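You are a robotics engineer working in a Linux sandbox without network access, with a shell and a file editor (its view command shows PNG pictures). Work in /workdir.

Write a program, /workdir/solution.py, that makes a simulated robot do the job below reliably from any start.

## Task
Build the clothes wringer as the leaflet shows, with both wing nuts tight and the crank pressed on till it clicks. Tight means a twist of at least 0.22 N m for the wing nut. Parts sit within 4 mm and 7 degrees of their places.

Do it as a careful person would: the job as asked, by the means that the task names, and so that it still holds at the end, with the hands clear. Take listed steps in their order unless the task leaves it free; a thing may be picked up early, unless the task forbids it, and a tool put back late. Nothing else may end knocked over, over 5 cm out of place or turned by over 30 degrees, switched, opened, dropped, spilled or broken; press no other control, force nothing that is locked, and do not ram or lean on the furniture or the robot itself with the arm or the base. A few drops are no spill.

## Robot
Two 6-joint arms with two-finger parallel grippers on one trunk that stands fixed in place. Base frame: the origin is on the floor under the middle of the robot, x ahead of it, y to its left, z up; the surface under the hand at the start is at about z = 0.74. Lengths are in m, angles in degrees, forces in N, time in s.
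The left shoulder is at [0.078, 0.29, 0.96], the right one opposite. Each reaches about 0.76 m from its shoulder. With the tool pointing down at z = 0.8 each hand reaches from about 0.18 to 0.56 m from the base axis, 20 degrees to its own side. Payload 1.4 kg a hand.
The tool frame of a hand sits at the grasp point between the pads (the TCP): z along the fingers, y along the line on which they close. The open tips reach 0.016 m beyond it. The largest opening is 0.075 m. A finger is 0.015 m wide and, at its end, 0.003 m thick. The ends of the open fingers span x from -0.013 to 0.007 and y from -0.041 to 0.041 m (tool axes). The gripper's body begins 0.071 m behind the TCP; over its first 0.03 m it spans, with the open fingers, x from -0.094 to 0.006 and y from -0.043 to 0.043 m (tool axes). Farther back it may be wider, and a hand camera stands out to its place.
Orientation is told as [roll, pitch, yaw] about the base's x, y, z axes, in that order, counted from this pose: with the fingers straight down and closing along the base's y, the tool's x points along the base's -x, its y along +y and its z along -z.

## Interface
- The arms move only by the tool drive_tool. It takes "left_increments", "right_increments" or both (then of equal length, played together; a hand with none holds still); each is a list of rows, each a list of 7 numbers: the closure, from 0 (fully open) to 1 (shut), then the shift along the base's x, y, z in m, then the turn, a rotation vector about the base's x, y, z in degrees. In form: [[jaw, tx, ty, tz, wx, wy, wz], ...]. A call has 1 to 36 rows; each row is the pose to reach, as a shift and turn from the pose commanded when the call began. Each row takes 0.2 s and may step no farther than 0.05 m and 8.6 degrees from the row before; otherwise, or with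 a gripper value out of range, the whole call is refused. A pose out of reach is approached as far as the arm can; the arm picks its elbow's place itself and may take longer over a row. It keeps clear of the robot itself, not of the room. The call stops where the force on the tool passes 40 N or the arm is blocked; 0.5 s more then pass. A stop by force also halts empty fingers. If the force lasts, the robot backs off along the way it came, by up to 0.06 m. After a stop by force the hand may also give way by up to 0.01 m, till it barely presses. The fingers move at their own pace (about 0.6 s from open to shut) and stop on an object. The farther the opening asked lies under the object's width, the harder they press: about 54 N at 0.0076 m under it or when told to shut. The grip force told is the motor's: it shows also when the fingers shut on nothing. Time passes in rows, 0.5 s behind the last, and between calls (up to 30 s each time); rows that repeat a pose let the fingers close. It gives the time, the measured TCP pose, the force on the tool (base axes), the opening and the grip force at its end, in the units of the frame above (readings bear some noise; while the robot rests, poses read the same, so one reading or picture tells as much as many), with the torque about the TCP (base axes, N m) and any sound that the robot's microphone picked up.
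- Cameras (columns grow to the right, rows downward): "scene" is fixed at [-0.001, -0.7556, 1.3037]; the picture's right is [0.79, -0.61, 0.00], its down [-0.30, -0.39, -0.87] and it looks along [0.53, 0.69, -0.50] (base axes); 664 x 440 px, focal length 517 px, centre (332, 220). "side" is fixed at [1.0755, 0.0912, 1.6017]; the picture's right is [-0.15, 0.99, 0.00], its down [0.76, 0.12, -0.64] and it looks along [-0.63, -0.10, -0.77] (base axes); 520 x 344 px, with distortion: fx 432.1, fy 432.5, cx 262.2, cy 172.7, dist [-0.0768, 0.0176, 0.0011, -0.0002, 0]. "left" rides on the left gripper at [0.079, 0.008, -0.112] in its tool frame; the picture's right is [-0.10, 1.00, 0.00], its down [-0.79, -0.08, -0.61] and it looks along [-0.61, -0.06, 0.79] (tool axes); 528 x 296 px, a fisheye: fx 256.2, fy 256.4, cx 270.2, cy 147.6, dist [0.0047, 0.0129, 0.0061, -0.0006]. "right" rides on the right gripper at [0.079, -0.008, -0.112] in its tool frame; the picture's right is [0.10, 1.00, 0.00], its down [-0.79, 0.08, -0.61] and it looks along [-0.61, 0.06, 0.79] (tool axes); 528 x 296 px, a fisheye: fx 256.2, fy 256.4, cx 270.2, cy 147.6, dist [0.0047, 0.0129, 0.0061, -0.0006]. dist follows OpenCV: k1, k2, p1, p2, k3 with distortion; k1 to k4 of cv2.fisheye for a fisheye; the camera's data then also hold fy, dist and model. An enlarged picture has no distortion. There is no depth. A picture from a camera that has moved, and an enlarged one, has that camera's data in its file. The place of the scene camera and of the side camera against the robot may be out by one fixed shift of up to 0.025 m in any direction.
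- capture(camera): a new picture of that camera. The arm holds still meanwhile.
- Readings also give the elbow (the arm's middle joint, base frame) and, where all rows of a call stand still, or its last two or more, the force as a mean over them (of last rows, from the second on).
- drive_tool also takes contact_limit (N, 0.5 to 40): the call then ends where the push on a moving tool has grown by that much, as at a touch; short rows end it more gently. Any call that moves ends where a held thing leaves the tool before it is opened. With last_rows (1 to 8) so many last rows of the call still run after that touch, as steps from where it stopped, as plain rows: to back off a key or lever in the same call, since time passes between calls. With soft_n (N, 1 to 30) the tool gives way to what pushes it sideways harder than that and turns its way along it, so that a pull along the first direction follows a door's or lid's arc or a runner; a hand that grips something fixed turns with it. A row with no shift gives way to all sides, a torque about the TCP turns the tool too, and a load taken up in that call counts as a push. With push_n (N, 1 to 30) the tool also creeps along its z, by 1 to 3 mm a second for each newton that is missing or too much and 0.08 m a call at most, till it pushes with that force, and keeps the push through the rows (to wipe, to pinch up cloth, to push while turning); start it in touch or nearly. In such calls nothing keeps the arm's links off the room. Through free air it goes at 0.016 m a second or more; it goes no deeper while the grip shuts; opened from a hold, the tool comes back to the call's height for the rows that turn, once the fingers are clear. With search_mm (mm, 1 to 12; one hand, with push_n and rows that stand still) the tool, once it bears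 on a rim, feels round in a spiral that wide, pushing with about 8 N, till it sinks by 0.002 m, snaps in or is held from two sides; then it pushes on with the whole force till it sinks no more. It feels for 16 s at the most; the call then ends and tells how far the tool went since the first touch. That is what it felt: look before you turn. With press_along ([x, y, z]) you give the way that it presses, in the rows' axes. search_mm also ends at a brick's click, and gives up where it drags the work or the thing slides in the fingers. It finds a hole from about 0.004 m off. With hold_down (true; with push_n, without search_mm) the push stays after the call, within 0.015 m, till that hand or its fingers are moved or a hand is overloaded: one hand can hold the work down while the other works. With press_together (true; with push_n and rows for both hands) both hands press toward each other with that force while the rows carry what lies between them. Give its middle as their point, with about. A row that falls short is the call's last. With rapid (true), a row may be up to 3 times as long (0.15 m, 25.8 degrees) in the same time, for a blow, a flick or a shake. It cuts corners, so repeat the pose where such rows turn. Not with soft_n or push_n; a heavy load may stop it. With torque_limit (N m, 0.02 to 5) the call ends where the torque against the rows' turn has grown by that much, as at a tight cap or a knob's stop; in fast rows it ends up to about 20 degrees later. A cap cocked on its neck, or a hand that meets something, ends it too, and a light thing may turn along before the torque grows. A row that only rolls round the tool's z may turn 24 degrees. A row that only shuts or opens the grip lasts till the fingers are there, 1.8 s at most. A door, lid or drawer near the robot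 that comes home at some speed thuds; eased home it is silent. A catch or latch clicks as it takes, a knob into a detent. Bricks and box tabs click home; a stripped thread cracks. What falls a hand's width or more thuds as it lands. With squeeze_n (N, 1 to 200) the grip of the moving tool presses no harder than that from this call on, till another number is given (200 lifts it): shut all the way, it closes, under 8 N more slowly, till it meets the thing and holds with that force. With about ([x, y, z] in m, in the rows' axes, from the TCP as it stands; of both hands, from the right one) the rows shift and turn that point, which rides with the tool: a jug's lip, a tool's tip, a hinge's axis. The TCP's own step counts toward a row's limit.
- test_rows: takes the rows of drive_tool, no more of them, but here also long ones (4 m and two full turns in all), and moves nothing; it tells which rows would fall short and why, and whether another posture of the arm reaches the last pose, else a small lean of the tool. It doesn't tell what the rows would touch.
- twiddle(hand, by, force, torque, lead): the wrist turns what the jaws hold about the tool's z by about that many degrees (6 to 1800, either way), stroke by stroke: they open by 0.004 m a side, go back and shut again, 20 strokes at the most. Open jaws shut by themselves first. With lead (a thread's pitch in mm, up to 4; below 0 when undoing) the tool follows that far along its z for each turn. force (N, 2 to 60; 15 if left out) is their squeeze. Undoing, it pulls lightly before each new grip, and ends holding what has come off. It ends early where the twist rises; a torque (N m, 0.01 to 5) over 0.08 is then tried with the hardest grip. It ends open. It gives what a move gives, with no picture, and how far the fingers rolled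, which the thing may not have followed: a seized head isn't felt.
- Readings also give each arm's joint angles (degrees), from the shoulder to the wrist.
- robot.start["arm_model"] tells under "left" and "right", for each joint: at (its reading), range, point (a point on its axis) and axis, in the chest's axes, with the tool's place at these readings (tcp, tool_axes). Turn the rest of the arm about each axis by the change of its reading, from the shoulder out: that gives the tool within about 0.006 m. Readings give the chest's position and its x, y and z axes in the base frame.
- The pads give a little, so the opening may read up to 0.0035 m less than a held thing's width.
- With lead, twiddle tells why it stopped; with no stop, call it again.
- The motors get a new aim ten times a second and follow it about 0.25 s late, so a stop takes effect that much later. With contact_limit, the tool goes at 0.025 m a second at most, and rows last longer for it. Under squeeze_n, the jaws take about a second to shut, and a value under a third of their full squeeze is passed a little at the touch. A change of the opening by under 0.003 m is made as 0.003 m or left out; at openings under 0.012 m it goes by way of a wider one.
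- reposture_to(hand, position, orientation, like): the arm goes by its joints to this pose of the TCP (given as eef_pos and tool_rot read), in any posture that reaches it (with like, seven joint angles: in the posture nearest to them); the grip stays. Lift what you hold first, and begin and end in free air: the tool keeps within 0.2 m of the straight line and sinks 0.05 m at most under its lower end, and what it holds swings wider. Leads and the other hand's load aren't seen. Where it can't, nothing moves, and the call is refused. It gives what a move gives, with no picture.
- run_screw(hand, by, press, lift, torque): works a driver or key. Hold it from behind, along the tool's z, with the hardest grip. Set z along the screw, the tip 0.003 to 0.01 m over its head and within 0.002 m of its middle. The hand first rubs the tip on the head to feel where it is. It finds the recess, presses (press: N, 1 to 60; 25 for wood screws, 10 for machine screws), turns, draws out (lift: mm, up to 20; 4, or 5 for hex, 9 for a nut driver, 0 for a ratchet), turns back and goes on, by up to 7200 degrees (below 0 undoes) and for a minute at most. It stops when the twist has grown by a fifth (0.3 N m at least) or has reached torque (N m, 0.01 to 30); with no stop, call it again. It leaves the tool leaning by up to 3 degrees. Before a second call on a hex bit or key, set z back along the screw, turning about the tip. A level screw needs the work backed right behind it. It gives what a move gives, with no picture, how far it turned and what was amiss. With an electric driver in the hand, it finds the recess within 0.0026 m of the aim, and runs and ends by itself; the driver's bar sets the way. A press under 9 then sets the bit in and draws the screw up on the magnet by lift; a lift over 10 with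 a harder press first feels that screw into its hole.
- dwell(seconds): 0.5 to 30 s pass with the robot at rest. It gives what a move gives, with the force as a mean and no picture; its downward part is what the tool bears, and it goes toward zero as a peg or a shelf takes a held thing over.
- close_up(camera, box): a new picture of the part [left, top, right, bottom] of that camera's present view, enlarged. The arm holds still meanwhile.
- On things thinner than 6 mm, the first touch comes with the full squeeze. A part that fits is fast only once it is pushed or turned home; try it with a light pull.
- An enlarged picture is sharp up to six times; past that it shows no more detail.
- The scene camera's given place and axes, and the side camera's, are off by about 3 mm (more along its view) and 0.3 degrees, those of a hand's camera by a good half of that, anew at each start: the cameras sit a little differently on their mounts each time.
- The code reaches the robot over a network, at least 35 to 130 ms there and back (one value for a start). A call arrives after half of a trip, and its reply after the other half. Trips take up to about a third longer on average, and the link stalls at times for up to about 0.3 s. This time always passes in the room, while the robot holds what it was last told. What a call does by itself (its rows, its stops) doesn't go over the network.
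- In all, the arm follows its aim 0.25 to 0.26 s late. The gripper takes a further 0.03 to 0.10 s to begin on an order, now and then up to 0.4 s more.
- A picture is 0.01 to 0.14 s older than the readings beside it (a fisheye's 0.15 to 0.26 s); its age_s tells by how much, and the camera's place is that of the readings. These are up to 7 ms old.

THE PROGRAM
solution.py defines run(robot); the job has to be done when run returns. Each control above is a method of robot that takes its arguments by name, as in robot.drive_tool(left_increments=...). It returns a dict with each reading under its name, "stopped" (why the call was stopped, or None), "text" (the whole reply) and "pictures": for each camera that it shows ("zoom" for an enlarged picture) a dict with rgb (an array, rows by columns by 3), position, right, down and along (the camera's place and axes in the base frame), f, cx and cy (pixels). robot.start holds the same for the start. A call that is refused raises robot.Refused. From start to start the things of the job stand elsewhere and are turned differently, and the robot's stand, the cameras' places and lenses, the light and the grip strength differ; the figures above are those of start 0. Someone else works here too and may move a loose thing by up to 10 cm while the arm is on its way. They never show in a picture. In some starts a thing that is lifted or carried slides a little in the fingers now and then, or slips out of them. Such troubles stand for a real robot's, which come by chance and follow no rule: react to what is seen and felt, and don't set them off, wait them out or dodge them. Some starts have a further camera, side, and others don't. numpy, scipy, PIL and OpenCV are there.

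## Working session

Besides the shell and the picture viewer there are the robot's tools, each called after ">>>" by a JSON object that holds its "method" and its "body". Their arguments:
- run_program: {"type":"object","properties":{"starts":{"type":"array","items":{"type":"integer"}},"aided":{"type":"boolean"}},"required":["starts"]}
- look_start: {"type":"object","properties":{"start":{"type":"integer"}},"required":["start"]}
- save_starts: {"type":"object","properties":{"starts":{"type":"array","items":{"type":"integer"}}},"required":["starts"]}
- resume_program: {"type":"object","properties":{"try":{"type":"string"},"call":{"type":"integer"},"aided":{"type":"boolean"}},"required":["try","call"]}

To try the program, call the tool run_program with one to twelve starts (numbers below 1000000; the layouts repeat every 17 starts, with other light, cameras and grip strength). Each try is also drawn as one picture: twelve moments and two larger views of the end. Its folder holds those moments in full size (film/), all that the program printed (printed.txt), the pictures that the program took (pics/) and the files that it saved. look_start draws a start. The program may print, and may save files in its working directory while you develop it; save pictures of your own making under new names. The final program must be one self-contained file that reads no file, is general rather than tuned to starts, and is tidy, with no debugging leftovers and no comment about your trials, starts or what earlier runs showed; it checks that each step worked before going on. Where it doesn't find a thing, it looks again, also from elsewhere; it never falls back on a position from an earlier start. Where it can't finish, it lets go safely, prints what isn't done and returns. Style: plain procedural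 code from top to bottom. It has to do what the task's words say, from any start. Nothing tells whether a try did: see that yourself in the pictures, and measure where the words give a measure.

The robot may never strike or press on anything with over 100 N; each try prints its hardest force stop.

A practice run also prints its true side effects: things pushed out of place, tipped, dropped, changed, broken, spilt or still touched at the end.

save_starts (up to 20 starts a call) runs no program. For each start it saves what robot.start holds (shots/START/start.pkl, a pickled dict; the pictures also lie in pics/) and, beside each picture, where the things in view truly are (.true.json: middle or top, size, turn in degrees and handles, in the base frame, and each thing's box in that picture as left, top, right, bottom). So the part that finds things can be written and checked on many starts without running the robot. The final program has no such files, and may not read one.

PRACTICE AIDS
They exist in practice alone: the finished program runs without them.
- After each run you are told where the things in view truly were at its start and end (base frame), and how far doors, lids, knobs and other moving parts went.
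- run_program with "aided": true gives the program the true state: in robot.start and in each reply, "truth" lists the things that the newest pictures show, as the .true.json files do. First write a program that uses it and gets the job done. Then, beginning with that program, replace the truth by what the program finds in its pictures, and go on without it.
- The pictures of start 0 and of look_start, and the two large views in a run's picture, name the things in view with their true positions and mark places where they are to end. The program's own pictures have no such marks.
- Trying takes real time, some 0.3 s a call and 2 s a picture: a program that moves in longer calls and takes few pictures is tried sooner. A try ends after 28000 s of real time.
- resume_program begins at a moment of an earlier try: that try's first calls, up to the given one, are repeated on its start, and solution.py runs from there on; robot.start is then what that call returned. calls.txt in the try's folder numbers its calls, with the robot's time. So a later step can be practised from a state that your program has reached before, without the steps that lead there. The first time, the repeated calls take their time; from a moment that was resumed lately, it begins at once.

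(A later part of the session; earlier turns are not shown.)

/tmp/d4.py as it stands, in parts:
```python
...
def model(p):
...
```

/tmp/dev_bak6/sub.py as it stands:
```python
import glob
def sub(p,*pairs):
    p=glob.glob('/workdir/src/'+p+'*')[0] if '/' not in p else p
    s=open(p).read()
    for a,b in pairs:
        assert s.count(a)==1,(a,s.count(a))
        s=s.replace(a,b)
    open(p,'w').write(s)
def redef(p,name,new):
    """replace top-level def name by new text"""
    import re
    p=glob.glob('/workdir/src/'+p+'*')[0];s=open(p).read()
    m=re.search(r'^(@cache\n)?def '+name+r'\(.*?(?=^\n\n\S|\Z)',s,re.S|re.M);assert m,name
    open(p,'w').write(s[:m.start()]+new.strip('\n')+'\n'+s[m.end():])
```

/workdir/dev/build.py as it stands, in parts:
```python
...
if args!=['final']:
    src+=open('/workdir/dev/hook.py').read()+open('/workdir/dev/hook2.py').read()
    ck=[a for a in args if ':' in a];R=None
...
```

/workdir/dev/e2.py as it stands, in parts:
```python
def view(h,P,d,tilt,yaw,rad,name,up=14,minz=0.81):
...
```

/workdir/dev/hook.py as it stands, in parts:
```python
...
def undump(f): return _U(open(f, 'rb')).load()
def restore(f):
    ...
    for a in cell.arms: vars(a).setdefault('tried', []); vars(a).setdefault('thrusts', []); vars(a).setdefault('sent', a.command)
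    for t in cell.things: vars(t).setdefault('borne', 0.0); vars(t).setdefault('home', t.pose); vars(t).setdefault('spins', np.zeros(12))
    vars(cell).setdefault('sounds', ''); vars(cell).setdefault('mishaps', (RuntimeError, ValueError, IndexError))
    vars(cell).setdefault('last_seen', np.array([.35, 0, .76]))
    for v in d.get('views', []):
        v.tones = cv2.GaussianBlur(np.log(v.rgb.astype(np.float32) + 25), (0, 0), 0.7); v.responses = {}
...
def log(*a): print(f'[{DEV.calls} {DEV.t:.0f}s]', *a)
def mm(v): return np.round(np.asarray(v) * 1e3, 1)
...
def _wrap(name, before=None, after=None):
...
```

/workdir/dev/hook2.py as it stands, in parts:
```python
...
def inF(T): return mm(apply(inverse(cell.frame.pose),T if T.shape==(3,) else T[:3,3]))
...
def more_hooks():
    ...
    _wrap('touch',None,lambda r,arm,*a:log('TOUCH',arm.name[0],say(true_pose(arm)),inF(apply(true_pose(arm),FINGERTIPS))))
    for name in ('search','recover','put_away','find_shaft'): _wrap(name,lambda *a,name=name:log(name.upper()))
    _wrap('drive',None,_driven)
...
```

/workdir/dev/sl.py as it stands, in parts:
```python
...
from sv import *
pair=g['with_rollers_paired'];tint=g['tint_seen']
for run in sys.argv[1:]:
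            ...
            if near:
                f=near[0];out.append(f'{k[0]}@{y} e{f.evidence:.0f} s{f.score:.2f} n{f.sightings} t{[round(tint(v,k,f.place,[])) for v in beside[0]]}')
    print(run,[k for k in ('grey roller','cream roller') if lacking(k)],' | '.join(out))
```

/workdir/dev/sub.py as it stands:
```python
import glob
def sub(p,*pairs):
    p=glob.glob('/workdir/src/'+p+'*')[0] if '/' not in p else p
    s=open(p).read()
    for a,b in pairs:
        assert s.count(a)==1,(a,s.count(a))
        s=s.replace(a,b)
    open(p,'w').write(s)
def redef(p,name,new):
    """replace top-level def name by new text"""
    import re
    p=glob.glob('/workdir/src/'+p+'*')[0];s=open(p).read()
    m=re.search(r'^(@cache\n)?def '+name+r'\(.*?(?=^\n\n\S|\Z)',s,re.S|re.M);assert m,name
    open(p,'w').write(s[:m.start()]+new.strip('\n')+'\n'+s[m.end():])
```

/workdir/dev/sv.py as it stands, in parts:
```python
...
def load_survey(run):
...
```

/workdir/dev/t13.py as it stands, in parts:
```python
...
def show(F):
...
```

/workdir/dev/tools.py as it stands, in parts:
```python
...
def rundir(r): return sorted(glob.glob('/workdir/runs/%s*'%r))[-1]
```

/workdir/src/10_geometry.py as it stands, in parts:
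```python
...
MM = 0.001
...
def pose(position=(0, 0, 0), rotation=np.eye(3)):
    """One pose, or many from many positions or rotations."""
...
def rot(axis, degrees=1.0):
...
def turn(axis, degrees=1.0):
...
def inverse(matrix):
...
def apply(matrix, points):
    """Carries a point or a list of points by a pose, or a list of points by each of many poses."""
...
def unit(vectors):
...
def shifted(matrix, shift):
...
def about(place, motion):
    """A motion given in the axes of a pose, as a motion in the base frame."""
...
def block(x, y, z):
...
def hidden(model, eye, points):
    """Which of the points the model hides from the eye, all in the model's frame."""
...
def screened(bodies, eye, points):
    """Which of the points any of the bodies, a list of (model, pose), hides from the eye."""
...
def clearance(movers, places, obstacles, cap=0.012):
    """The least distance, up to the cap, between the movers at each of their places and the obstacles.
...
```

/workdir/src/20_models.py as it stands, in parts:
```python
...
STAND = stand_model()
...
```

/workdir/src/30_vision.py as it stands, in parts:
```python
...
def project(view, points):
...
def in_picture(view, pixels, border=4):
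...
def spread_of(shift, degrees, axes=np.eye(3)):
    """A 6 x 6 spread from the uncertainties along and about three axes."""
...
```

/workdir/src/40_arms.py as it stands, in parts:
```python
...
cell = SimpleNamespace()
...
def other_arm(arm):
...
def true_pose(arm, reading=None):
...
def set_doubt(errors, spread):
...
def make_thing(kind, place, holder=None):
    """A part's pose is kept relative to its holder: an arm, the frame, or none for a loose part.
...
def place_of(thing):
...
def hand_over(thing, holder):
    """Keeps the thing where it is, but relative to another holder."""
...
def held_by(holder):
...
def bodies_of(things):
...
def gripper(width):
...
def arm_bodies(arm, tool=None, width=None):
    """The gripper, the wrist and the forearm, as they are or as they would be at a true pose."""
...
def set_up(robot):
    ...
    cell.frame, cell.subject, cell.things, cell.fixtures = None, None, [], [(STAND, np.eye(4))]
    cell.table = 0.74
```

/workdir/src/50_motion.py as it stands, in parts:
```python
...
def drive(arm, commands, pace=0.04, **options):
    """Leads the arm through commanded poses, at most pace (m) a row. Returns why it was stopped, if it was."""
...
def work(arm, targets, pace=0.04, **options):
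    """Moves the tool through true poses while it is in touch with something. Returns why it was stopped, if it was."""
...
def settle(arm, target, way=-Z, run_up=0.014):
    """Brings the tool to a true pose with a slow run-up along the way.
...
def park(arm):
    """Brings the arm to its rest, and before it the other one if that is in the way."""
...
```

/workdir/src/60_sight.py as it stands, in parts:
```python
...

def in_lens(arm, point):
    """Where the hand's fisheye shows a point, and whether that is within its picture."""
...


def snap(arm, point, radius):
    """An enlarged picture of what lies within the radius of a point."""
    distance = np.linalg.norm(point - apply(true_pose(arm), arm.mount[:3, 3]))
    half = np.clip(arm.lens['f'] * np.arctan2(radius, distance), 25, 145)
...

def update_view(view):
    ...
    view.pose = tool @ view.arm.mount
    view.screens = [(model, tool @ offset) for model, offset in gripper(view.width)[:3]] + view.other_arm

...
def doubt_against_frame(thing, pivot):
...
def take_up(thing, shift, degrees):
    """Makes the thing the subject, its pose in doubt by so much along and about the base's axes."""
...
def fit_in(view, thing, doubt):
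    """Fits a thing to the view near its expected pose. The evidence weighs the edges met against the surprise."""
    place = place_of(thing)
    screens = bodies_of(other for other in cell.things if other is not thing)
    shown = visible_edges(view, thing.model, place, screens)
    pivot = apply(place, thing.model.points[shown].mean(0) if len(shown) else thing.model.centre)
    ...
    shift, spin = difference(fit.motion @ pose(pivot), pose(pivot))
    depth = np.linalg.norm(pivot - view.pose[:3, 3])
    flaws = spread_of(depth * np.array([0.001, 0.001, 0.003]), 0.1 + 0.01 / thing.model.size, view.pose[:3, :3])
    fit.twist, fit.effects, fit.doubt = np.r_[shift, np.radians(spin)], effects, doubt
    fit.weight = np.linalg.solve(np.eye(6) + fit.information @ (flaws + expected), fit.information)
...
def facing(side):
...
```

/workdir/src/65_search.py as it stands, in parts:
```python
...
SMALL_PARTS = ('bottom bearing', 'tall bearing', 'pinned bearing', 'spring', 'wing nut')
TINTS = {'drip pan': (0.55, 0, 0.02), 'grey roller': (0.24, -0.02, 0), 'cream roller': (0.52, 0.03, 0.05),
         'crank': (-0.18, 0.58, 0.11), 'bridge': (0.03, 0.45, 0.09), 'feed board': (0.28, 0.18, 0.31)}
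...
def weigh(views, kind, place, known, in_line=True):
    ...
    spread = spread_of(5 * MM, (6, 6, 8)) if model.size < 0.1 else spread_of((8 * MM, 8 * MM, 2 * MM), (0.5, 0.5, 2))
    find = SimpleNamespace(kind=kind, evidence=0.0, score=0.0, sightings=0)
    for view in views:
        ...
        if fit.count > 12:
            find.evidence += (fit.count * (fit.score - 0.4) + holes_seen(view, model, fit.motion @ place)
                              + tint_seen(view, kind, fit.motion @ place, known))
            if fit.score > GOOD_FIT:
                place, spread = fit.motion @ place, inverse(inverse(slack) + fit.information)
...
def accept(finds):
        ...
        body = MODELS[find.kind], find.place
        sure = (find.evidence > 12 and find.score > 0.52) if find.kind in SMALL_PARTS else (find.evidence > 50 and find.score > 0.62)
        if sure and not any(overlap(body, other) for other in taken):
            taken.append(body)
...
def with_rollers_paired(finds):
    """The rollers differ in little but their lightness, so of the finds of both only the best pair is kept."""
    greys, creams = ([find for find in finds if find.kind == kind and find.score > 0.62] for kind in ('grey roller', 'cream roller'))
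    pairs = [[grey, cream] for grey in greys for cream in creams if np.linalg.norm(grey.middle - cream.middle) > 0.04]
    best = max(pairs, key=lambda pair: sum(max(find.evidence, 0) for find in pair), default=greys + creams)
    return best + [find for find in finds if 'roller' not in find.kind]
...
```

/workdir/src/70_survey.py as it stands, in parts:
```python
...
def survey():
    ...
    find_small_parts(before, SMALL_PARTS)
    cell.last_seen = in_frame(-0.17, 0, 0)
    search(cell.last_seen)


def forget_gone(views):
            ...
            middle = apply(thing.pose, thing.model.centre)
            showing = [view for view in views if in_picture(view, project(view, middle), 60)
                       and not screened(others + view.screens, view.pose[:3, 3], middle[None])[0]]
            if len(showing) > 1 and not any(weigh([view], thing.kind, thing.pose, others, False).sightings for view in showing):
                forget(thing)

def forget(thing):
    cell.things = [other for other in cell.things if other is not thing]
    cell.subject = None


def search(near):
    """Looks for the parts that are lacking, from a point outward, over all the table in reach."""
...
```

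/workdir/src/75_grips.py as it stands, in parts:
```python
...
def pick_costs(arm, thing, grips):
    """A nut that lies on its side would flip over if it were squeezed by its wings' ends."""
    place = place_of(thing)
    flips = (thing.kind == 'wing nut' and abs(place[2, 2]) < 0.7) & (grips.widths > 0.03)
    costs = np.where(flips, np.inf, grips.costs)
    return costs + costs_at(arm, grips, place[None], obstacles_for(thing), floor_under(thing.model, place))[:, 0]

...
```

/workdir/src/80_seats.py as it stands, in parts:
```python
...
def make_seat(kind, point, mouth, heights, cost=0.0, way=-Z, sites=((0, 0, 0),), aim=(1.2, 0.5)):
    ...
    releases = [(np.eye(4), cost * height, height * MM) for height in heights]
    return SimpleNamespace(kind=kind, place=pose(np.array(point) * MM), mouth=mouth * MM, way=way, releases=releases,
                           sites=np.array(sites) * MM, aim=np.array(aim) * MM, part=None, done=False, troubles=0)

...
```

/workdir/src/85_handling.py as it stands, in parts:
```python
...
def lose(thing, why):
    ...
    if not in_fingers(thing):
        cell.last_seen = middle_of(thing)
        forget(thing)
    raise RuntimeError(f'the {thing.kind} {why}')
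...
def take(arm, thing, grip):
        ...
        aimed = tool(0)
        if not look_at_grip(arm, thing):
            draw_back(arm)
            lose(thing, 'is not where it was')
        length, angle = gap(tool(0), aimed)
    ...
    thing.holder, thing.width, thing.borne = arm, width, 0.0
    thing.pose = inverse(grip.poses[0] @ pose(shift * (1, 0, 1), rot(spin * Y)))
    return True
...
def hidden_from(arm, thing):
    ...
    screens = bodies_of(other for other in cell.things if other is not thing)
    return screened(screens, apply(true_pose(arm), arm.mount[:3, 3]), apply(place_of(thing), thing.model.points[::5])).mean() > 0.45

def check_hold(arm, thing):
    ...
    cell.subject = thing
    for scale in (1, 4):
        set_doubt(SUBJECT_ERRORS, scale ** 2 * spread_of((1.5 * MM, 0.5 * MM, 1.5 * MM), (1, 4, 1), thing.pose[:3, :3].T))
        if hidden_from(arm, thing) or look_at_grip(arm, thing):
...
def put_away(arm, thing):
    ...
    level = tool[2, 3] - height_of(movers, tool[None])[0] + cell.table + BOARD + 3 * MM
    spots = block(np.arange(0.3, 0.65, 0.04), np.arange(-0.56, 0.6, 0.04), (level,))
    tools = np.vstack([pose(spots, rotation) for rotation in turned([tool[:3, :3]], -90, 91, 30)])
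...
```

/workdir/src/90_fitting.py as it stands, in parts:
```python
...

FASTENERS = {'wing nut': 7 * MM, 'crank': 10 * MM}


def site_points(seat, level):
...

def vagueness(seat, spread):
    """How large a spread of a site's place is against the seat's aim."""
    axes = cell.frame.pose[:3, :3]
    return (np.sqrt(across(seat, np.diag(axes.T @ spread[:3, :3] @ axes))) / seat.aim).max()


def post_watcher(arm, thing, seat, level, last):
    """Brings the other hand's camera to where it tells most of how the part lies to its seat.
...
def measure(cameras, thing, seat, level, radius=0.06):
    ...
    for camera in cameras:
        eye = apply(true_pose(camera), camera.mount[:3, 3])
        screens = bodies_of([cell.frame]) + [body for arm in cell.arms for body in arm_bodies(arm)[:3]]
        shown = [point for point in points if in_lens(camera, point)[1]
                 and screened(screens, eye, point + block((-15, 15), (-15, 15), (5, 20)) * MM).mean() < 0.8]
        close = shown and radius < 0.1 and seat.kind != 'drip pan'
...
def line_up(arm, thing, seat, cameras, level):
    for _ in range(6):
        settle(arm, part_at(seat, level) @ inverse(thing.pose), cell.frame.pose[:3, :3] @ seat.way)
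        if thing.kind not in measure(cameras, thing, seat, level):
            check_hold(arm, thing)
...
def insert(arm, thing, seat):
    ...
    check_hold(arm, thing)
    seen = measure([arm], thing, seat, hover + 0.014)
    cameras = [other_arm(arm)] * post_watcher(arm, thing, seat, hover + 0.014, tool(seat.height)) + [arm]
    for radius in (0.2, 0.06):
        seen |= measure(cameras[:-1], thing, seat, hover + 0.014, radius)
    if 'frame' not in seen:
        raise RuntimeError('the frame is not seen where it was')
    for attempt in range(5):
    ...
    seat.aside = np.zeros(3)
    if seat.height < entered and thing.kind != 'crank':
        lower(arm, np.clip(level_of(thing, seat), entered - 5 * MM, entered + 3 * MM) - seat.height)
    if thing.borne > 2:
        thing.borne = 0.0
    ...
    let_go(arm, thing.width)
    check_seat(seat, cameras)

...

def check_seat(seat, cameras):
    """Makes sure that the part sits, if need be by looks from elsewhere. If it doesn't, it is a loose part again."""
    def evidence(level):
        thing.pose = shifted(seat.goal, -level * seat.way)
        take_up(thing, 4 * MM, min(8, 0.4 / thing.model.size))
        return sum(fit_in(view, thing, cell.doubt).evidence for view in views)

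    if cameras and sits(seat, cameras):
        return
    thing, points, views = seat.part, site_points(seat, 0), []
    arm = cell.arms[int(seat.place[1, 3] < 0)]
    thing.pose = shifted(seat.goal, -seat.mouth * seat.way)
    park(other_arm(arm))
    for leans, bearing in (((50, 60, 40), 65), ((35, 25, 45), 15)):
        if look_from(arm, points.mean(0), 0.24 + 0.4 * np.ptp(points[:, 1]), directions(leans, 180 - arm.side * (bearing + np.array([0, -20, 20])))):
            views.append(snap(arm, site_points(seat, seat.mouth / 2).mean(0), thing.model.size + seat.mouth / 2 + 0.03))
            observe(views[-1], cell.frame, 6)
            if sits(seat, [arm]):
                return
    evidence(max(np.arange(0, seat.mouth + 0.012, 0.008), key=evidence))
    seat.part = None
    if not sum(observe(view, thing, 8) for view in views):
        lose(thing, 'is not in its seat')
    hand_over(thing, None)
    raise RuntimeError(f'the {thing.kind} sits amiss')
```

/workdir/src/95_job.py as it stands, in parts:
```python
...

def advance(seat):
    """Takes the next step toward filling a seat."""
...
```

```bash
cd /workdir; cat > dev/st.py <<'E'
import sys;sys.path.insert(0,'/workdir/dev')
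from sv import *
import json
for run in sys.argv[1:]:
    views=load_survey(run);beside=views[0:2]
    d=rundir(run);ck=sorted(glob.glob(d+'/st/ck*.pkl'))[0]
    c=undump(ck)['cell'];out=[]
    for t in c['things']:
        if t.kind in ('grey roller','cream roller'):
            for v in beside:
                pts=apply(t.pose,block((0,),range(-80,81,20),(5,))*MM);px=project(v,pts);px=px[in_picture(v,px)]
                if not len(px): continue
                r,g_,b=np.median([v.tones[round(y),round(x)] for x,y in px],axis=0)
                rgb=np.median([v.rgb[round(y),round(x)] for x,y in px],axis=0)
                out.append(f"{t.kind[0]} {g_-np.median(v.tones[::8,::8,1]):.2f} {r-g_:.2f} {g_-b:.2f} {rgb.astype(int)}")
    print(run,' | '.join(out),'med',[int(np.median(v.rgb[::8,::8,1])) for v in beside])
E
python3 dev/st.py $(ls runs | grep -E "^04[12]")
```

```text
041_start17 g 0.22 -0.01 0.02 [147 150 147] | g 0.34 -0.01 0.02 [148 150 146] | c 0.59 0.03 0.07 [236 228 210] | c 0.69 0.03 0.07 [232 223 205] med [115, 100]
041_start18 c 0.44 0.03 0.05 [243 236 224] | c 0.55 0.03 0.05 [245 237 224] | g -0.18 0.00 0.04 [116 115 110] | g -0.48 0.07 0.12 [76 69 54] med [143, 127]
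041_start19 c 0.24 -0.03 -0.03 [212 220 228] | c 0.28 -0.03 -0.03 [173 180 187] | g -0.16 -0.34 0.17 [ 95 142 117] | g -0.03 -0.18 0.08 [100 124 113] med [168, 131]
041_start23 c 0.52 0.00 0.04 [254 253 242] | c 0.49 -0.00 0.04 [255 255 246] | g -0.43 -0.00 0.08 [101 100  93] med [141, 146]
041_start25 c 0.53 0.04 0.07 [237 226 209] | c 0.63 0.00 0.06 [255 255 238] | g 0.26 -0.02 0.04 [164 167 160] | g 0.38 -0.01 0.03 [191 194 187] med [123, 124]
041_start26 c 0.50 0.07 0.10 [242 226 201] | c 0.53 0.06 0.10 [220 204 183] | g 0.21 0.02 0.05 [166 162 153] | g 0.20 0.01 0.05 [142 141 132] med [126, 111]
042_start34 c 0.43 -0.01 0.03 [237 241 232] | c 0.52 -0.01 0.03 [235 236 229] | g 0.18 -0.07 -0.01 [169 184 186] | g 0.28 -0.07 -0.01 [165 179 181] med [147, 130]
042_start35 g 0.23 -0.01 -0.03 [190 192 199] | g 0.35 -0.01 -0.03 [174 176 181] | c 0.49 0.00 0.00 [255 254 253] | c 0.61 0.03 0.03 [244 236 229] med [147, 116]
042_start36 g 0.16 -0.06 -0.01 [224 239 242] | g 0.23 -0.06 -0.01 [231 246 250] | c 0.22 -0.00 0.00 [253 254 254] | c 0.27 -0.00 0.00 [255 255 255] med [200, 189]
042_start37 g 0.17 -0.07 -0.03 [211 227 233] | g 0.25 -0.06 -0.03 [217 234 241] | c 0.27 -0.00 -0.00 [253 254 254] | c 0.33 0.00 0.00 [255 255 255] med [188, 176]
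042_start38 c 0.60 0.01 0.04 [228 226 217] | c 0.69 0.01 0.03 [236 233 225] | g 0.27 -0.07 -0.01 [144 156 157] | g 0.39 -0.05 -0.02 [159 168 172] med [113, 105]
042_start39 g 0.19 -0.06 -0.02 [158 170 174] | g 0.34 -0.06 -0.03 [170 181 186] | c 0.46 -0.01 0.03 [226 228 222] | c 0.60 -0.01 0.03 [241 244 237] med [136, 123]
042_start40 c 0.51 0.03 0.06 [250 240 224] | c 0.54 0.03 0.06 [229 223 209] | g 0.28 -0.02 0.01 [181 184 182] | g 0.08 -0.04 -0.00 [125 131 132] med [134, 119]
042_start41 g 0.22 -0.01 0.02 [198 201 197] | g 0.33 -0.01 0.01 [200 203 200] | c 0.43 -0.00 0.03 [255 255 247] | c 0.53 0.00 0.03 [255 254 247] med [157, 139]
042_start42 c 0.49 -0.01 0.04 [198 200 191] | c 0.62 -0.01 0.04 [218 219 208] | g 0.22 -0.07 -0.01 [137 147 150] | g 0.36 -0.06 -0.01 [152 163 164] med [114, 106]
042_start43 g 0.18 -0.05 -0.02 [206 217 221] | g 0.18 -0.05 -0.01 [191 202 205] | c 0.32 0.00 -0.00 [255 254 254] | c 0.39 0.00 0.02 [255 254 249] med [179, 165]
```

```bash
cd /workdir; cp -r src /tmp/src_before_c9; cat > /tmp/e1.py <<'E'
import sys;sys.path.insert(0,'/workdir/dev')
from sub import *
# tint
redef('65','tint_seen','''
def tones_of(view, kind, place, known):
    """A large part's red, green and blue tones in the view, or None if they don't show."""
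    line = block((0,), (-25, -35, -45), (-54.5,)) if kind == 'crank' else block((0,), range(-80, 81, 20), (5,))
    points = apply(place, line * MM)
    pixels = project(view, points)
    pixels = pixels[in_picture(view, pixels) & ~screened(known + view.screens, view.pose[:3, 3], points)]
    if kind not in TINTS or not len(pixels):
        return None
    return np.median([view.tones[round(row), round(column)] for column, row in pixels], axis=0)


def tint_seen(view, kind, tones):
    """Evidence from a large part's colour: how much lighter than the picture it is, and how much redder and yellower than grey."""
    lighter, redder, yellower = TINTS[kind]
    expected = np.median(view.tones[::8, ::8, 1]) + lighter + np.array([redder, 0, -yellower])
    red, green, blue = tones - expected.clip(None, WHITE)
    weights = (50, 90, 150) if kind in ('crank', 'bridge') else (160 if 'roller' in kind else 100, 250, 250)
    return max(30 - np.linalg.norm(np.array([green, red - green, green - blue]) * weights), -60)
''')
sub('65',("TINTS = {'drip pan': (0.55, 0, 0.02), 'grey roller': (0.24, -0.02, 0), 'cream roller': (0.52, 0.03, 0.05),",
"WHITE = np.log(255 + 25)\nTINTS = {'drip pan': (0.55, 0, 0.02), 'grey roller': (0.25, -0.035, 0), 'cream roller': (0.53, 0.02, 0.045),"),
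("score=0.0, sightings=0)","score=0.0, sightings=0, reds=[])"),
("""            find.evidence += (fit.count * (fit.score - 0.4) + holes_seen(view, model, fit.motion @ place)
                              + tint_seen(view, kind, fit.motion @ place, known))
""","""            find.evidence += fit.count * (fit.score - 0.4) + holes_seen(view, model, fit.motion @ place)
            tones = tones_of(view, kind, fit.motion @ place, known)
            if tones is not None:
                find.evidence += tint_seen(view, kind, tones)
                find.reds.append(tones[0])
"""),
("""if find.kind == kind and find.score > 0.62] for kind in ('grey roller', 'cream roller'))
    pairs = [[grey, cream] for grey in greys for cream in creams if np.linalg.norm(grey.middle - cream.middle) > 0.04]
""","""if find.kind == kind and find.score > 0.58 and find.reds]
                     for kind in ('grey roller', 'cream roller'))
    pairs = [[grey, cream] for grey in greys for cream in creams
             if np.linalg.norm(grey.middle - cream.middle) > 0.04 and np.mean(cream.reds) > np.mean(grey.reds) - 0.02]
"""),
("        sure = (find.evidence > 12 and find.score > 0.52) if find.kind in SMALL_PARTS else (find.evidence > 50 and find.score > 0.62)\n        if sure and not",
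"        evidence, score = (12, 0.52) if find.kind in SMALL_PARTS else (50, 0.58 if 'roller' in find.kind else 0.62)\n        if find.evidence > evidence and find.score > score and not"))
# stand as a screen, flaws
sub('60',("gripper(view.width)[:3]] + view.other_arm","gripper(view.width)[:3]] + view.other_arm + [(STAND, np.eye(4))]"),
("""    depth = np.linalg.norm(pivot - view.pose[:3, 3])
    flaws = spread_of(depth * np.array([0.001, 0.001, 0.003]), 0.1 + 0.01 / thing.model.size, view.pose[:3, :3])
""","""    sight = view.pose[:3, 3] - pivot
    angles = 0.1 + 0.01 / thing.model.size + np.array([3, 3, 0]) * ('roller' in thing.kind)
    flaws = spread_of(np.linalg.norm(sight) * np.array([0.001, 0.001, 0.003]), angles, facing(unit(sight)))
"""),
('''The evidence weighs the edges met against the surprise."""''','''The evidence weighs the edges met against the surprise.

    A roller's soft outline tells little of how it tips toward the camera.
    """'''))
# forget_gone
sub('70',("""            showing = [view for view in views if in_picture(view, project(view, middle), 60)
""","""            showing = [view for view in views if in_picture(view, project(view, middle), 60)
                       and view.f * thing.model.size / np.linalg.norm(middle - view.pose[:3, 3]) > 28
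"""))
E
python3 /tmp/e1.py; sed -i "s/ t{\[round(tint(v,k,f.place,\[\])) for v in beside\[0\]\]}//" dev/sl.py; python3 dev/sl.py $(ls runs | grep -E "^04[12]")
```

```text
041_start17 [] g@215 e116 s0.74 n2 | c@215 e48 s0.73 n2 | g@295 e-10 s0.67 n2 | c@295 e86 s0.68 n2
041_start18 [] g@215 e106 s0.68 n2 | c@215 e32 s0.68 n2 | g@295 e40 s0.66 n2 | c@295 e119 s0.72 n2
041_start19 [] g@215 e121 s0.69 n2 | c@215 e58 s0.70 n2 | g@295 e56 s0.64 n2 | c@295 e105 s0.68 n2
041_start23 [] g@215 e111 s0.73 n2 | c@215 e35 s0.69 n2 | g@295 e58 s0.77 n2 | c@295 e135 s0.77 n2
041_start25 [] g@215 e103 s0.69 n2 | c@215 e54 s0.69 n2 | g@295 e18 s0.70 n2 | c@295 e113 s0.74 n2
041_start26 [] g@215 e79 s0.69 n2 | c@215 e14 s0.68 n2 | g@295 e24 s0.74 n2 | c@295 e100 s0.74 n2
042_start34 [] g@215 e101 s0.71 n2 | c@215 e13 s0.69 n2 | g@295 e49 s0.67 n2 | c@295 e105 s0.68 n2
042_start35 [] g@215 e101 s0.67 n2 | c@215 e37 s0.65 n2 | g@295 e17 s0.61 n2 | c@295 e106 s0.68 n2
042_start36 [] g@215 e116 s0.73 n2 | c@215 e96 s0.72 n2 | g@295 e103 s0.64 n2 | c@295 e113 s0.63 n2
042_start37 [] g@215 e108 s0.72 n2 | c@215 e73 s0.71 n2 | g@295 e94 s0.63 n2 | c@295 e119 s0.67 n2
042_start38 [] g@215 e97 s0.68 n2 | c@215 e44 s0.68 n2 | g@295 e6 s0.70 n2 | c@295 e101 s0.74 n2
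042_start39 [] g@215 e101 s0.68 n2 | c@215 e22 s0.69 n2 | g@295 e34 s0.68 n2 | c@295 e100 s0.71 n2
042_start40 [] g@215 e104 s0.65 n2 | c@215 e11 s0.62 n2 | g@295 e17 s0.64 n2 | c@295 e113 s0.67 n2
042_start41 [] g@215 e111 s0.71 n2 | c@215 e53 s0.70 n2 | g@295 e58 s0.75 n2 | c@295 e126 s0.75 n2
042_start42 [] g@215 e113 s0.71 n2 | c@215 e35 s0.71 n2 | g@295 e34 s0.70 n2 | c@295 e113 s0.74 n2
042_start43 [] g@215 e94 s0.70 n2 | c@215 e51 s0.68 n2 | g@295 e94 s0.69 n2 | c@295 e128 s0.71 n2
```

```bash
cd /workdir; cat > /tmp/e2.py <<'E'
import sys;sys.path.insert(0,'/workdir/dev')
from sub import *
sub('75',('''    """A nut that lies on its side would flip over if it were squeezed by its wings' ends."""
    place = place_of(thing)
    flips = (thing.kind == 'wing nut' and abs(place[2, 2]) < 0.7) & (grips.widths > 0.03)
    costs = np.where(flips, np.inf, grips.costs)
    return costs + costs_at''','''    """The robot's platform shouldn't hide the part from the hand's camera.

    A nut that lies on its side would flip over if it were squeezed by its wings' ends.
    """
    place = place_of(thing)
    flips = (thing.kind == 'wing nut' and abs(place[2, 2]) < 0.7) & (grips.widths > 0.03)
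    eyes = apply(place @ grips.poses, [arm.mount[:3, 3] - 0.03 * Z])[:, 0]
    costs = np.where(flips, np.inf, grips.costs) + 5 * hidden(STAND, apply(place, thing.model.centre) - 0.015 * X, eyes)
    return costs + costs_at'''))
sub('85',("""        if not look_at_grip(arm, thing):
            draw_back(arm)
            lose(thing, 'is not where it was')""","""        if not look_at_grip(arm, thing) and not hidden_from(arm, thing):
            draw_back(arm)
            lose(thing, 'is not where it was')"""),
("""    thing.pose = inverse(grip.poses[0] @ pose(shift * (1, 0, 1), rot(spin * Y)))""",
"""    thing.pose = thing.as_taken = inverse(grip.poses[0] @ pose(shift * (1, 0, 1), rot(spin * Y)))"""),
("""    screens = bodies_of(other for other in cell.things if other is not thing)
    return screened(""","""    screens = bodies_of(other for other in cell.things if other is not thing) + cell.fixtures
    return screened("""),
("""    for scale in (1, 4):
        set_doubt(""","""    for thing.pose, scale in ((thing.pose, 1), (thing.pose, 4), (thing.as_taken, 2)):
        set_doubt("""),
("np.arange(0.3, 0.65, 0.04)","np.arange(0.3, 0.52, 0.04)"))
sub('80',("part=None, done=False, troubles=0)","part=None, done=False, troubles=0, eyes=[])"))
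redef('90','post_watcher','''
def vantages(arm, thing, seat, level):
    """For a near and a far look at a part before its seat: the point looked at, the distance, the sides and their costs.

    A side costs the more, the less it would tell of how the part lies to its seat, and if it has been tried.
    """
    points, screens = site_points(seat, level), arm_bodies(other_arm(arm))
    sides = directions((22, 40, 60, 78), 180 - arm.side * np.arange(-60, 121, 15))
    for distance in np.array([0.22, 0.29]) + 0.4 * np.ptp(points[:, 1]):
        eyes = points.mean(0) + distance * np.array(sides)
        costs = sum((10 * (np.linalg.norm(eyes - eye, axis=1) < 0.12) for eye in seat.eyes), np.zeros(len(eyes)))
        for point in points:
            belief = inverse(doubt_against_frame(thing, point) + spread_of(0.7 * MM, 0.3))
            for number, eye in enumerate(eyes):
                blur = sum(blur_from(eye, point, body, screens) for body in (cell.frame, thing))
                costs[number] += 25 * np.log(vagueness(seat, inverse(belief + inverse(blur)))) / len(points)
        yield points.mean(0), distance, sides, costs


def post_camera(arm, seat, looks, avoid=()):
    """Brings a hand's camera to the first of the looks that it can reach. Tells whether there was one."""
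    posted = any(look_from(arm, *look, avoid) for look in looks)
    seat.eyes += [eye_of(arm)] * posted
    return posted


def post_watcher(arm, thing, seat, level):
    """Has the other hand watch the held part and the frame, out of the working hand's way. Tells whether it sees the frame."""
    watcher, last = other_arm(arm), part_at(seat, seat.height) @ inverse(thing.pose)
    tools = [last, last @ pose(-0.06 * Z), shifted(last, 0.06 * Z)]
    if thing.kind == 'wing nut':
        tools += [about(cell.frame.pose @ seat.place, turn(Z, -angle)) @ last for angle in (STROKE / 2, STROKE)]
    avoid = [body for tool in tools for body in arm_bodies(arm, tool, 0.06)]
    for _ in range(2):
        if post_camera(watcher, seat, vantages(watcher, thing, seat, level), avoid):
            if 'frame' in measure([watcher], thing, seat, level, 0.2) | measure([watcher], thing, seat, level):
                return True
    return False
''')
sub('90',("""        eye = apply(true_pose(camera), camera.mount[:3, 3])
        screens = bodies_of([cell.frame]) + [body for arm in cell.arms for body in arm_bodies(arm)[:3]]
""","""        screens = bodies_of([cell.frame]) + [body for arm in cell.arms for body in arm_bodies(arm)[:3]]
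"""),("screened(screens, eye, point + block","screened(screens, eye_of(camera), point + block"),
("""        settle(arm, part_at(seat, level) @ inverse(thing.pose), cell.frame.pose[:3, :3] @ seat.way)
""","""        tool = part_at(seat, level) @ inverse(thing.pose)
        if clearance(gripper(arm.width), tool[None], obstacles_for(thing))[0] < -MM:
            raise RuntimeError(f'the {thing.kind} has shifted in the fingers')
        settle(arm, tool, cell.frame.pose[:3, :3] @ seat.way)
"""),
("""    seen = measure([arm], thing, seat, hover + 0.014)
    cameras = [other_arm(arm)] * post_watcher(arm, thing, seat, hover + 0.014, tool(seat.height)) + [arm]
    for radius in (0.2, 0.06):
        seen |= measure(cameras[:-1], thing, seat, hover + 0.014, radius)
    if 'frame' not in seen:
""","""    seen = measure([arm], thing, seat, hover + 0.014)
    cameras = [other_arm(arm)] * post_watcher(arm, thing, seat, hover + 0.014) + [arm]
    if 'frame' not in seen and len(cameras) < 2:
"""),
("""    if seat.height < entered and thing.kind != 'crank':
        lower(arm, np.clip(level_of(thing, seat), entered - 5 * MM, entered + 3 * MM) - seat.height)
""","""    if 'roller' in thing.kind:
        lower(arm, level_of(thing, seat) - OVER_BEARINGS - 0.014)
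        line_up(arm, thing, seat, cameras, OVER_BEARINGS)
        entered = OVER_BEARINGS
    if seat.height < entered and thing.kind != 'crank':
        lower(arm, np.clip(level_of(thing, seat), entered - 5 * MM, entered + 3 * MM) - seat.height)
"""),
("FASTENERS = {'wing nut': 7 * MM, 'crank': 10 * MM}\n","FASTENERS = {'wing nut': 7 * MM, 'crank': 10 * MM}\nOVER_BEARINGS = 26 * MM\n"))
redef('90','ease_in','''
def rub(arm, thing, seat, radius):
    """Leads a plank round a small circle while it bears lightly on its pins, so that its holes drop over them."""
    tool = part_at(seat, seat.mouth - 5 * MM) @ inverse(thing.pose)
    circle = [shifted(tool, radius * rot(Z, angle) @ X) for angle in range(0, 420, 30)]
    work(arm, circle + [tool] * 2, 0.002)


def ease_in(arm, thing, seat, cameras, level):
    """Moves the part on to a level, a large one with more pushes if it lags. Tells whether its guides have taken it."""
    way = cell.frame.pose[:3, :3] @ seat.way
    for push in range(4 if thing.kind in PLANKS else 1 + (thing.kind in LARGE_PARTS and thing.kind != 'crank')):
        if thing.kind in PLANKS and push and level_of(thing, seat) > seat.mouth - 4 * MM:
            rub(arm, thing, seat, (0.5 + 1.5 * push) * MM)
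            work(arm, [part_at(seat, level) @ inverse(thing.pose)] * 2, 0.002)
        else:
            drive(arm, [shifted(arm.command, (level_of(thing, seat) - level) * way)] * 3, 0.002)
        measure(cameras, thing, seat, level)
        if level_of(thing, seat) < level + (2 + 3 * (push > 0)) * MM:
            break
    if thing.kind == 'wing nut':
        return start_thread(arm, seat, part_at(seat, seat.height) @ inverse(thing.pose))
    if thing.kind == 'crank':
        return slide_on(arm, thing, seat, cameras)
    return level_of(thing, seat) < max(seat.mouth - 4 * MM, level + 2 * MM)
''')
redef('90','check_seat','''
def check_seat(seat, cameras):
    """Makes sure that the part sits, if need be by looks from elsewhere. If it doesn't, it is a loose part again."""
    def evidence(level):
        thing.pose = shifted(seat.goal, -level * seat.way)
        take_up(thing, 4 * MM, min(8, 0.4 / thing.model.size))
        return sum(fit_in(view, thing, cell.doubt).evidence for view in views)

    if cameras and sits(seat, cameras):
        return
    thing, views = seat.part, []
    arm = cell.arms[int(seat.place[1, 3] < 0)]
    for arm in (arm, arm, other_arm(arm)):
        thing.pose = shifted(seat.goal, -seat.mouth * seat.way)
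        park(other_arm(arm))
        thing.pose = seat.goal
        take_up(thing, 4 * MM, 2)
        looks = list(vantages(arm, thing, seat, 0))
        thing.pose = shifted(seat.goal, -seat.mouth * seat.way)
        if post_camera(arm, seat, looks):
            views.append(snap(arm, site_points(seat, seat.mouth / 2).mean(0), thing.model.size + seat.mouth / 2 + 0.03))
            observe(views[-1], cell.frame, 6)
            if sits(seat, [arm]):
                return
    evidence(max(np.arange(0, seat.mouth + 0.012, 0.008), key=evidence))
    seat.part = None
    if not sum(observe(view, thing, 8) for view in views):
        lose(thing, 'is not in its seat')
    hand_over(thing, None)
    raise RuntimeError(f'the {thing.kind} sits amiss')
''')
sub('60',("def in_lens(arm, point):","def eye_of(arm):\n    return apply(true_pose(arm), arm.mount[:3, 3])\n\n\ndef in_lens(arm, point):"),
("np.linalg.norm(point - apply(true_pose(arm), arm.mount[:3, 3]))","np.linalg.norm(point - eye_of(arm))"))
sub('85',("screened(screens, apply(true_pose(arm), arm.mount[:3, 3]), apply","screened(screens, eye_of(arm), apply"))
E
python3 /tmp/e2.py; grep -n "mount\[:3, 3\]" src/*.py
```

```text
src/60_sight.py:9:    return apply(true_pose(arm), arm.mount[:3, 3])
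src/60_sight.py:42:    fit = refine([view], gripper(arm.width)[:2], arm.mount[:3, 3], spread_of(2 * MM, 0.15), (14, 8, 4, 3))
src/75_grips.py:145:    eyes = apply(place @ grips.poses, [arm.mount[:3, 3] - 0.03 * Z])[:, 0]
```

```bash
cd /workdir; cat > /tmp/e3.py <<'E'
import sys;sys.path.insert(0,'/workdir/dev')
from sub import *
redef('90','vagueness','''
def vagueness(seat, spread):
    """How large a spread of a site's place is against the seat's aim, and along the way against 2 mm."""
    axes = cell.frame.pose[:3, :3]
    sizes = np.sqrt(np.diag(axes.T @ spread[:3, :3] @ axes))
    return max(*across(seat, sizes) / seat.aim, sizes @ np.abs(seat.way) / (2 * MM))
''')
redef('70','forget','''
def forget(thing):
    cell.last_seen[thing.kind] = middle_of(thing)
    cell.things = [other for other in cell.things if other is not thing]
    cell.subject = None
''')
redef('70','search','''
def search(kind):
    """Looks for a lacking kind of part over all the table in reach, from where it was last seen outward."""
    distance, radius, step = (0.3, 0.125, 0.15) if kind in SMALL_PARTS else (0.42, 0.23, 0.27)
    near = np.r_[cell.last_seen.get(kind, in_frame(-0.17, 0, 0))[:2], cell.table + 0.02]
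    spots = block(np.arange(0.19 + step / 2, 0.72, step), np.arange(-0.54, 0.6, step), near[2:])
    for spot in [near, *spots[np.argsort(np.linalg.norm(spots - near, axis=1))]]:
        if not lacking(kind):
            break
        arm = min(cell.arms, key=lambda arm: np.linalg.norm(arm.foot - spot) + len(held_by(arm)))
        park(other_arm(arm))
        views = views_of(arm, spot, distance, radius, (20, 30, 10, 45), -10) + views_of(arm, spot, distance, radius, (35, 45, 25), 50)
        forget_gone(views)
        if kind in SMALL_PARTS:
            for toppled in (False, True):
                find_small_parts(views, SMALL_PARTS, toppled)
        else:
            find_large_parts([(spot, views)], LARGE_PARTS, 0.17, True)
''')
sub('70',("""    cell.last_seen = in_frame(-0.17, 0, 0)
    search(cell.last_seen)
""","""    for kind in SMALL_PARTS + LARGE_PARTS:
        search(kind)
"""))
sub('85',("        cell.last_seen = middle_of(thing)\n",""))
sub('40',("    cell.table = 0.74","    cell.table, cell.last_seen = 0.74, {}"))
sub('80',("""    return SimpleNamespace(kind=kind, place=pose(np.array(point) * MM), mouth""","""    place = pose(np.array(point) * MM)
    return SimpleNamespace(kind=kind, place=place, goal=place.copy(), mouth"""))
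sub('95',("        search(cell.last_seen)\n","        look_for(seat)\n"),
("def advance(seat):",'''def look_for(seat):
    """Searches the table for a missing part. If it isn't there, it may be in its seat after all, which is checked next."""
    search(seat.kind)
    if lacking(seat.kind):
        seat.part, seat.troubles = make_thing(seat.kind, seat.goal, cell.frame), seat.troubles + 3
        cell.things.append(seat.part)
        raise RuntimeError(f'a {seat.kind} is missing')


def advance(seat):'''))
sub('/workdir/dev/hook.py',("    vars(cell).setdefault('last_seen', np.array([.35, 0, .76]))\n","    if not isinstance(vars(cell).get('last_seen'), dict): cell.last_seen = {}\n"),
("vars(t).setdefault('spins', np.zeros(12))","vars(t).setdefault('spins', np.zeros(12)); vars(t).setdefault('as_taken', t.pose)"))
sub('/workdir/dev/hook2.py',("for name in ('search','recover',","_wrap('search',lambda k:lacking(k) and log('SEARCH',k))\n    _wrap('rub',lambda arm,thing,seat,r:log(' RUB',mm(r)))\n    _wrap('post_camera',None,lambda r,arm,*a:log(' post',arm.name[0],r,inF(eye_of(arm))))\n    for name in ('recover',"))
E
python3 /tmp/e3.py; cat dev/dry.sh dev/fake.py dev/fk.py | head -120; ls ck
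```

```text
#!/bin/bash
# dry.sh a b S1 S2 : dry runs of two layouts
export OMP_NUM_THREADS=1 OPENBLAS_NUM_THREADS=1; a=$1; b=$2; shift; shift
for s in "$@"; do python3 -u /workdir/dev/fake.py $s $a $b > /tmp/f$s.txt 2>&1 & done; wait
for s in "$@"; do echo "--- $s"; grep -v -E " M | settle|took|ended|sits|push|==" /tmp/f$s.txt | cut -c1-120 | sed -E 's/ +/ /g; s/\[ /[/g'; tail -1 /tmp/f$s.txt; done
# fake.py CKFILE [first last] : kinematic dry run of the planner from a checkpoint
import sys;sys.path.insert(0,'/workdir/dev')
from tools import *
g=everything();globals().update(g)
def f_drive(arm,commands,pace=.04,**o):
    motor=arm.joints;n=0
    for a,b in zip([arm.command]+list(commands),commands):
        l,an=gap(a,b);n+=int(max(l/pace,an/min(7.5,400*pace)))+1
    for j in joints_for(arm,np.array(commands))-arm.sag: motor=motor.clip(j-LAG,j+LAG)
    follow_play(arm,commands);arm.command=commands[-1]
    if leeway(motor)<-1: log('  !! leeway',motor)
    arm.joints=motor;arm.reading=tool_at(arm,motor);arm.width=arm.opening if arm.opening>0 else FK.width
    DEV.calls+=1;DEV.t+=.2*n+.7
FK=SimpleNamespace(width=0)
g['drive']=f_drive
def f_snap(arm,*a): DEV.calls+=1;DEV.t+=.5;return SimpleNamespace(arm=arm)
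g['find_spin']=g['find_side']=lambda *a:None;g['snap']=f_snap;g['observe']=lambda *a,**k:True;g['checkpoint']=lambda t:log('==',t,f'cpu {time.process_time():.0f}')
g['more_hooks']()
_t=g['take']
def f_take(arm,thing,grip,*a,**k): FK.width=grip.widths[0];return _t(arm,thing,grip,*a,**k)
g['take']=f_take
FR=SimpleNamespace(Refused=ZeroDivisionError)
def f_tighten(seat): seat.done=True
g['tighten']=lambda s:None;g['sits']=lambda *a:True;g['slide_on']=lambda *a:True;g['push']=lambda *a:setattr(cell,'sounds','snap'*(a[0].side<0));g['regain_frame']=lambda:None;g['start_thread']=lambda *a:True
_r=restore
def restore(f):
    d=_r(f);cell.robot=FR;return d
if __name__=='__main__':
    f=sys.argv[1];f=f if '/' in f else f'/workdir/ck/{f}.pkl'
    restore(f);cell.seats=leaflet_seats()
    a,b=(map(int,sys.argv[2:4]) if len(sys.argv)>3 else (0,17))
    for k,seat in enumerate(cell.seats[:b]):
        if k<a:
            th=[t for t in held_by(None) if t.kind==seat.kind][0];th.holder,th.pose,seat.part=cell.frame,seat.place,th;seat.done=True
        else:
            try: g['fill'](seat)
            except Exception: traceback.print_exc(limit=-3,file=sys.stdout);dump(dict(cell=vars(cell)),'/tmp/fail.pkl');break
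# fk.py RUN TAG [n] : dry run of n seats from the last checkpoint with that tag
import sys;sys.path.insert(0,'/workdir/dev')
from fake import *
def ck(run,tag,k=-1):
    d=rundir(run);n=[int(l[1:].split()[0]) for l in open(d+'/out.txt') if '== CK '+tag in l][k];return d+'/st/ck%04d.pkl'%n
if __name__=='__main__':
  for run in sys.argv[3:]:
    print('---',run);restore(ck(run,sys.argv[1]));fresh_seats();DEV.calls=DEV.t=0
    for seat in [s for s in cell.seats if not s.done][:int(sys.argv[2])]:
        try: g['fill'](seat)
        except Exception: traceback.print_exc(limit=-1,file=sys.stdout);dump(dict(cell=vars(cell)),'/tmp/fail.pkl');break
0.pkl
15.pkl
2.pkl
6.pkl
7.pkl
8.pkl
9.pkl
```

```bash
cd /workdir; time dev/dry.sh 0 17 0 9 2>&1 | grep -v -E "post|TAKE" | head -80
```

```text
--- 0
[11 17s] INSERT r drip pan [0. 0. 12.5] h1 tilt50 yaw90
[36 61s] INSERT l bottom bearing [0. 126. 70.] h57 tilt30 yaw0
[64 104s] INSERT r bottom bearing [0. -126. 70.] h57 tilt40 yaw0
[92 146s] INSERT l grey roller [0. 0. 89.2] h1 tilt75 yaw0
[128 199s] INSERT l tall bearing [0. 126. 90.] h1 tilt50 yaw0
[158 247s] INSERT r tall bearing [0. -126. 90.] h1 tilt50 yaw0
[188 297s] INSERT l cream roller [0. 0. 134.2] h1 tilt31 yaw-19
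[224 344s] INSERT l pinned bearing [0. 126. 135.] h18 tilt50 yaw0
[251 382s] INSERT r pinned bearing [0. -126. 135.] h18 tilt50 yaw0
[278 423s] INSERT l spring [0. 126. 153.] h2 tilt30 yaw0
[304 462s] INSERT r spring [0. -126. 153.] h2 tilt30 yaw0
[330 507s] PASS [376.3 102.1 885.5] [57.99 -15.54 140. ] tilt63 yaw91
[345 531s] INSERT l bridge [0. 0. 185.] h1 tilt90 yaw0
[371 576s] INSERT l wing nut [-20.7 126. 198. ] h4 tilt50 yaw20
[396 612s] SETDOWN [-200.3 61.2 13.3] tilt62 yaw37
[412 639s] INSERT r wing nut [20.7 -126. 198. ] h4 tilt50 yaw60
[437 682s] PASS [296.9 -1.8 886.2] [-11.78 43.95 28.43] tilt52 yaw-111
[452 706s] INSERT r feed board [56.5 0. 97. ] h9 tilt90 yaw60
[479 751s] PASS [296.9 1.8 886.2] [57.99 -15.54 140. ] tilt52 yaw111
[494 777s] INSERT l feed board [-56.5 0. 97. ] h1 tilt90 yaw10
[509 799s] FIND_SHAFT
[524 830s] PASS [300. 121.6 982.6] [0. 180. 0.] tilt90 yaw30
[539 858s] PASS [328.3 94.1 870.5] [69.18 119.82 -28.65] tilt52 yaw-99
[554 881s] INSERT r crank [0. -168. 89.2] h6 tilt67 yaw45
[576 920s] TOUCH l tilt65 yaw-80 [-0. 134.7 50. ]
[584 939s] TOUCH r tilt65 yaw90 [-0.1 -186.5 89.4]
[588 945s] == crank cpu 132
--- 9
[10 12s] INSERT r drip pan [0. 0. 12.5] h1 tilt10 yaw1
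[35 54s] INSERT l bottom bearing [0. 126. 70.] h47 tilt40 yaw1
[54 87s] !! leeway [-38.43 74.77 10.22 95.52 -37.8 45.15]
[63 101s] SETDOWN [-198.3 -18.2 7.4] tilt30 yaw-90
[79 129s] INSERT r bottom bearing [0. -126. 70.] h27 tilt50 yaw1
[108 180s] INSERT l grey roller [0. 0. 89.2] h1 tilt75 yaw-10
[146 234s] INSERT l tall bearing [0. 126. 90.] h21 tilt20 yaw1
[175 277s] INSERT r tall bearing [0. -126. 90.] h11 tilt10 yaw1
[204 320s] INSERT l cream roller [0. 0. 134.2] h1 tilt31 yaw-19
[240 367s] INSERT l pinned bearing [0. 126. 135.] h18 tilt60 yaw1
[267 411s] INSERT r pinned bearing [0. -126. 135.] h24 tilt20 yaw1
[293 450s] INSERT l spring [0. 126. 153.] h2 tilt20 yaw1
[319 493s] INSERT r spring [0. -126. 153.] h8 tilt70 yaw1
[344 535s] INSERT r bridge [0. 0. 185.] h1 tilt30 yaw91
[373 576s] SETDOWN [1.4 296. 12.8] tilt60 yaw30
[389 610s] INSERT l wing nut [-20.7 126. 198. ] h4 tilt30 yaw11
[414 648s] SETDOWN [49.4 -237.7 12.7] tilt67 yaw46
[429 673s] INSERT r wing nut [20.7 -126. 198. ] h4 tilt30 yaw61
[454 710s] PASS [380. -100. 1004.8] [0. 0. 180.] tilt50 yaw90
[469 736s] INSERT l feed board [56.5 0. 97. ] h9 tilt90 yaw-69
[496 778s] PASS [298.2 -3.1 1006.3] [-23.51 40.73 56.77] tilt48 yaw-93
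[511 804s] INSERT r feed board [-56.5 0. 97. ] h9 tilt84 yaw-19
[528 824s] FIND_SHAFT
[544 858s] PASS [352.8 121.6 1009.8] [-0. -90. -0.] tilt40 yaw0
[559 882s] INSERT r crank [0. -168. 89.2] h6 tilt42 yaw108
[581 919s] TOUCH l tilt75 yaw-74 [0. 134.7 50. ]
[589 933s] TOUCH r tilt75 yaw86 [-0.1 -186.8 88.9]
[593 938s] == crank cpu 146
real	2m28.667s
user	4m31.595s
sys	0m6.606s
```

```bash
cd /workdir
python3 dev/build.py
```

```text
(no output)
```

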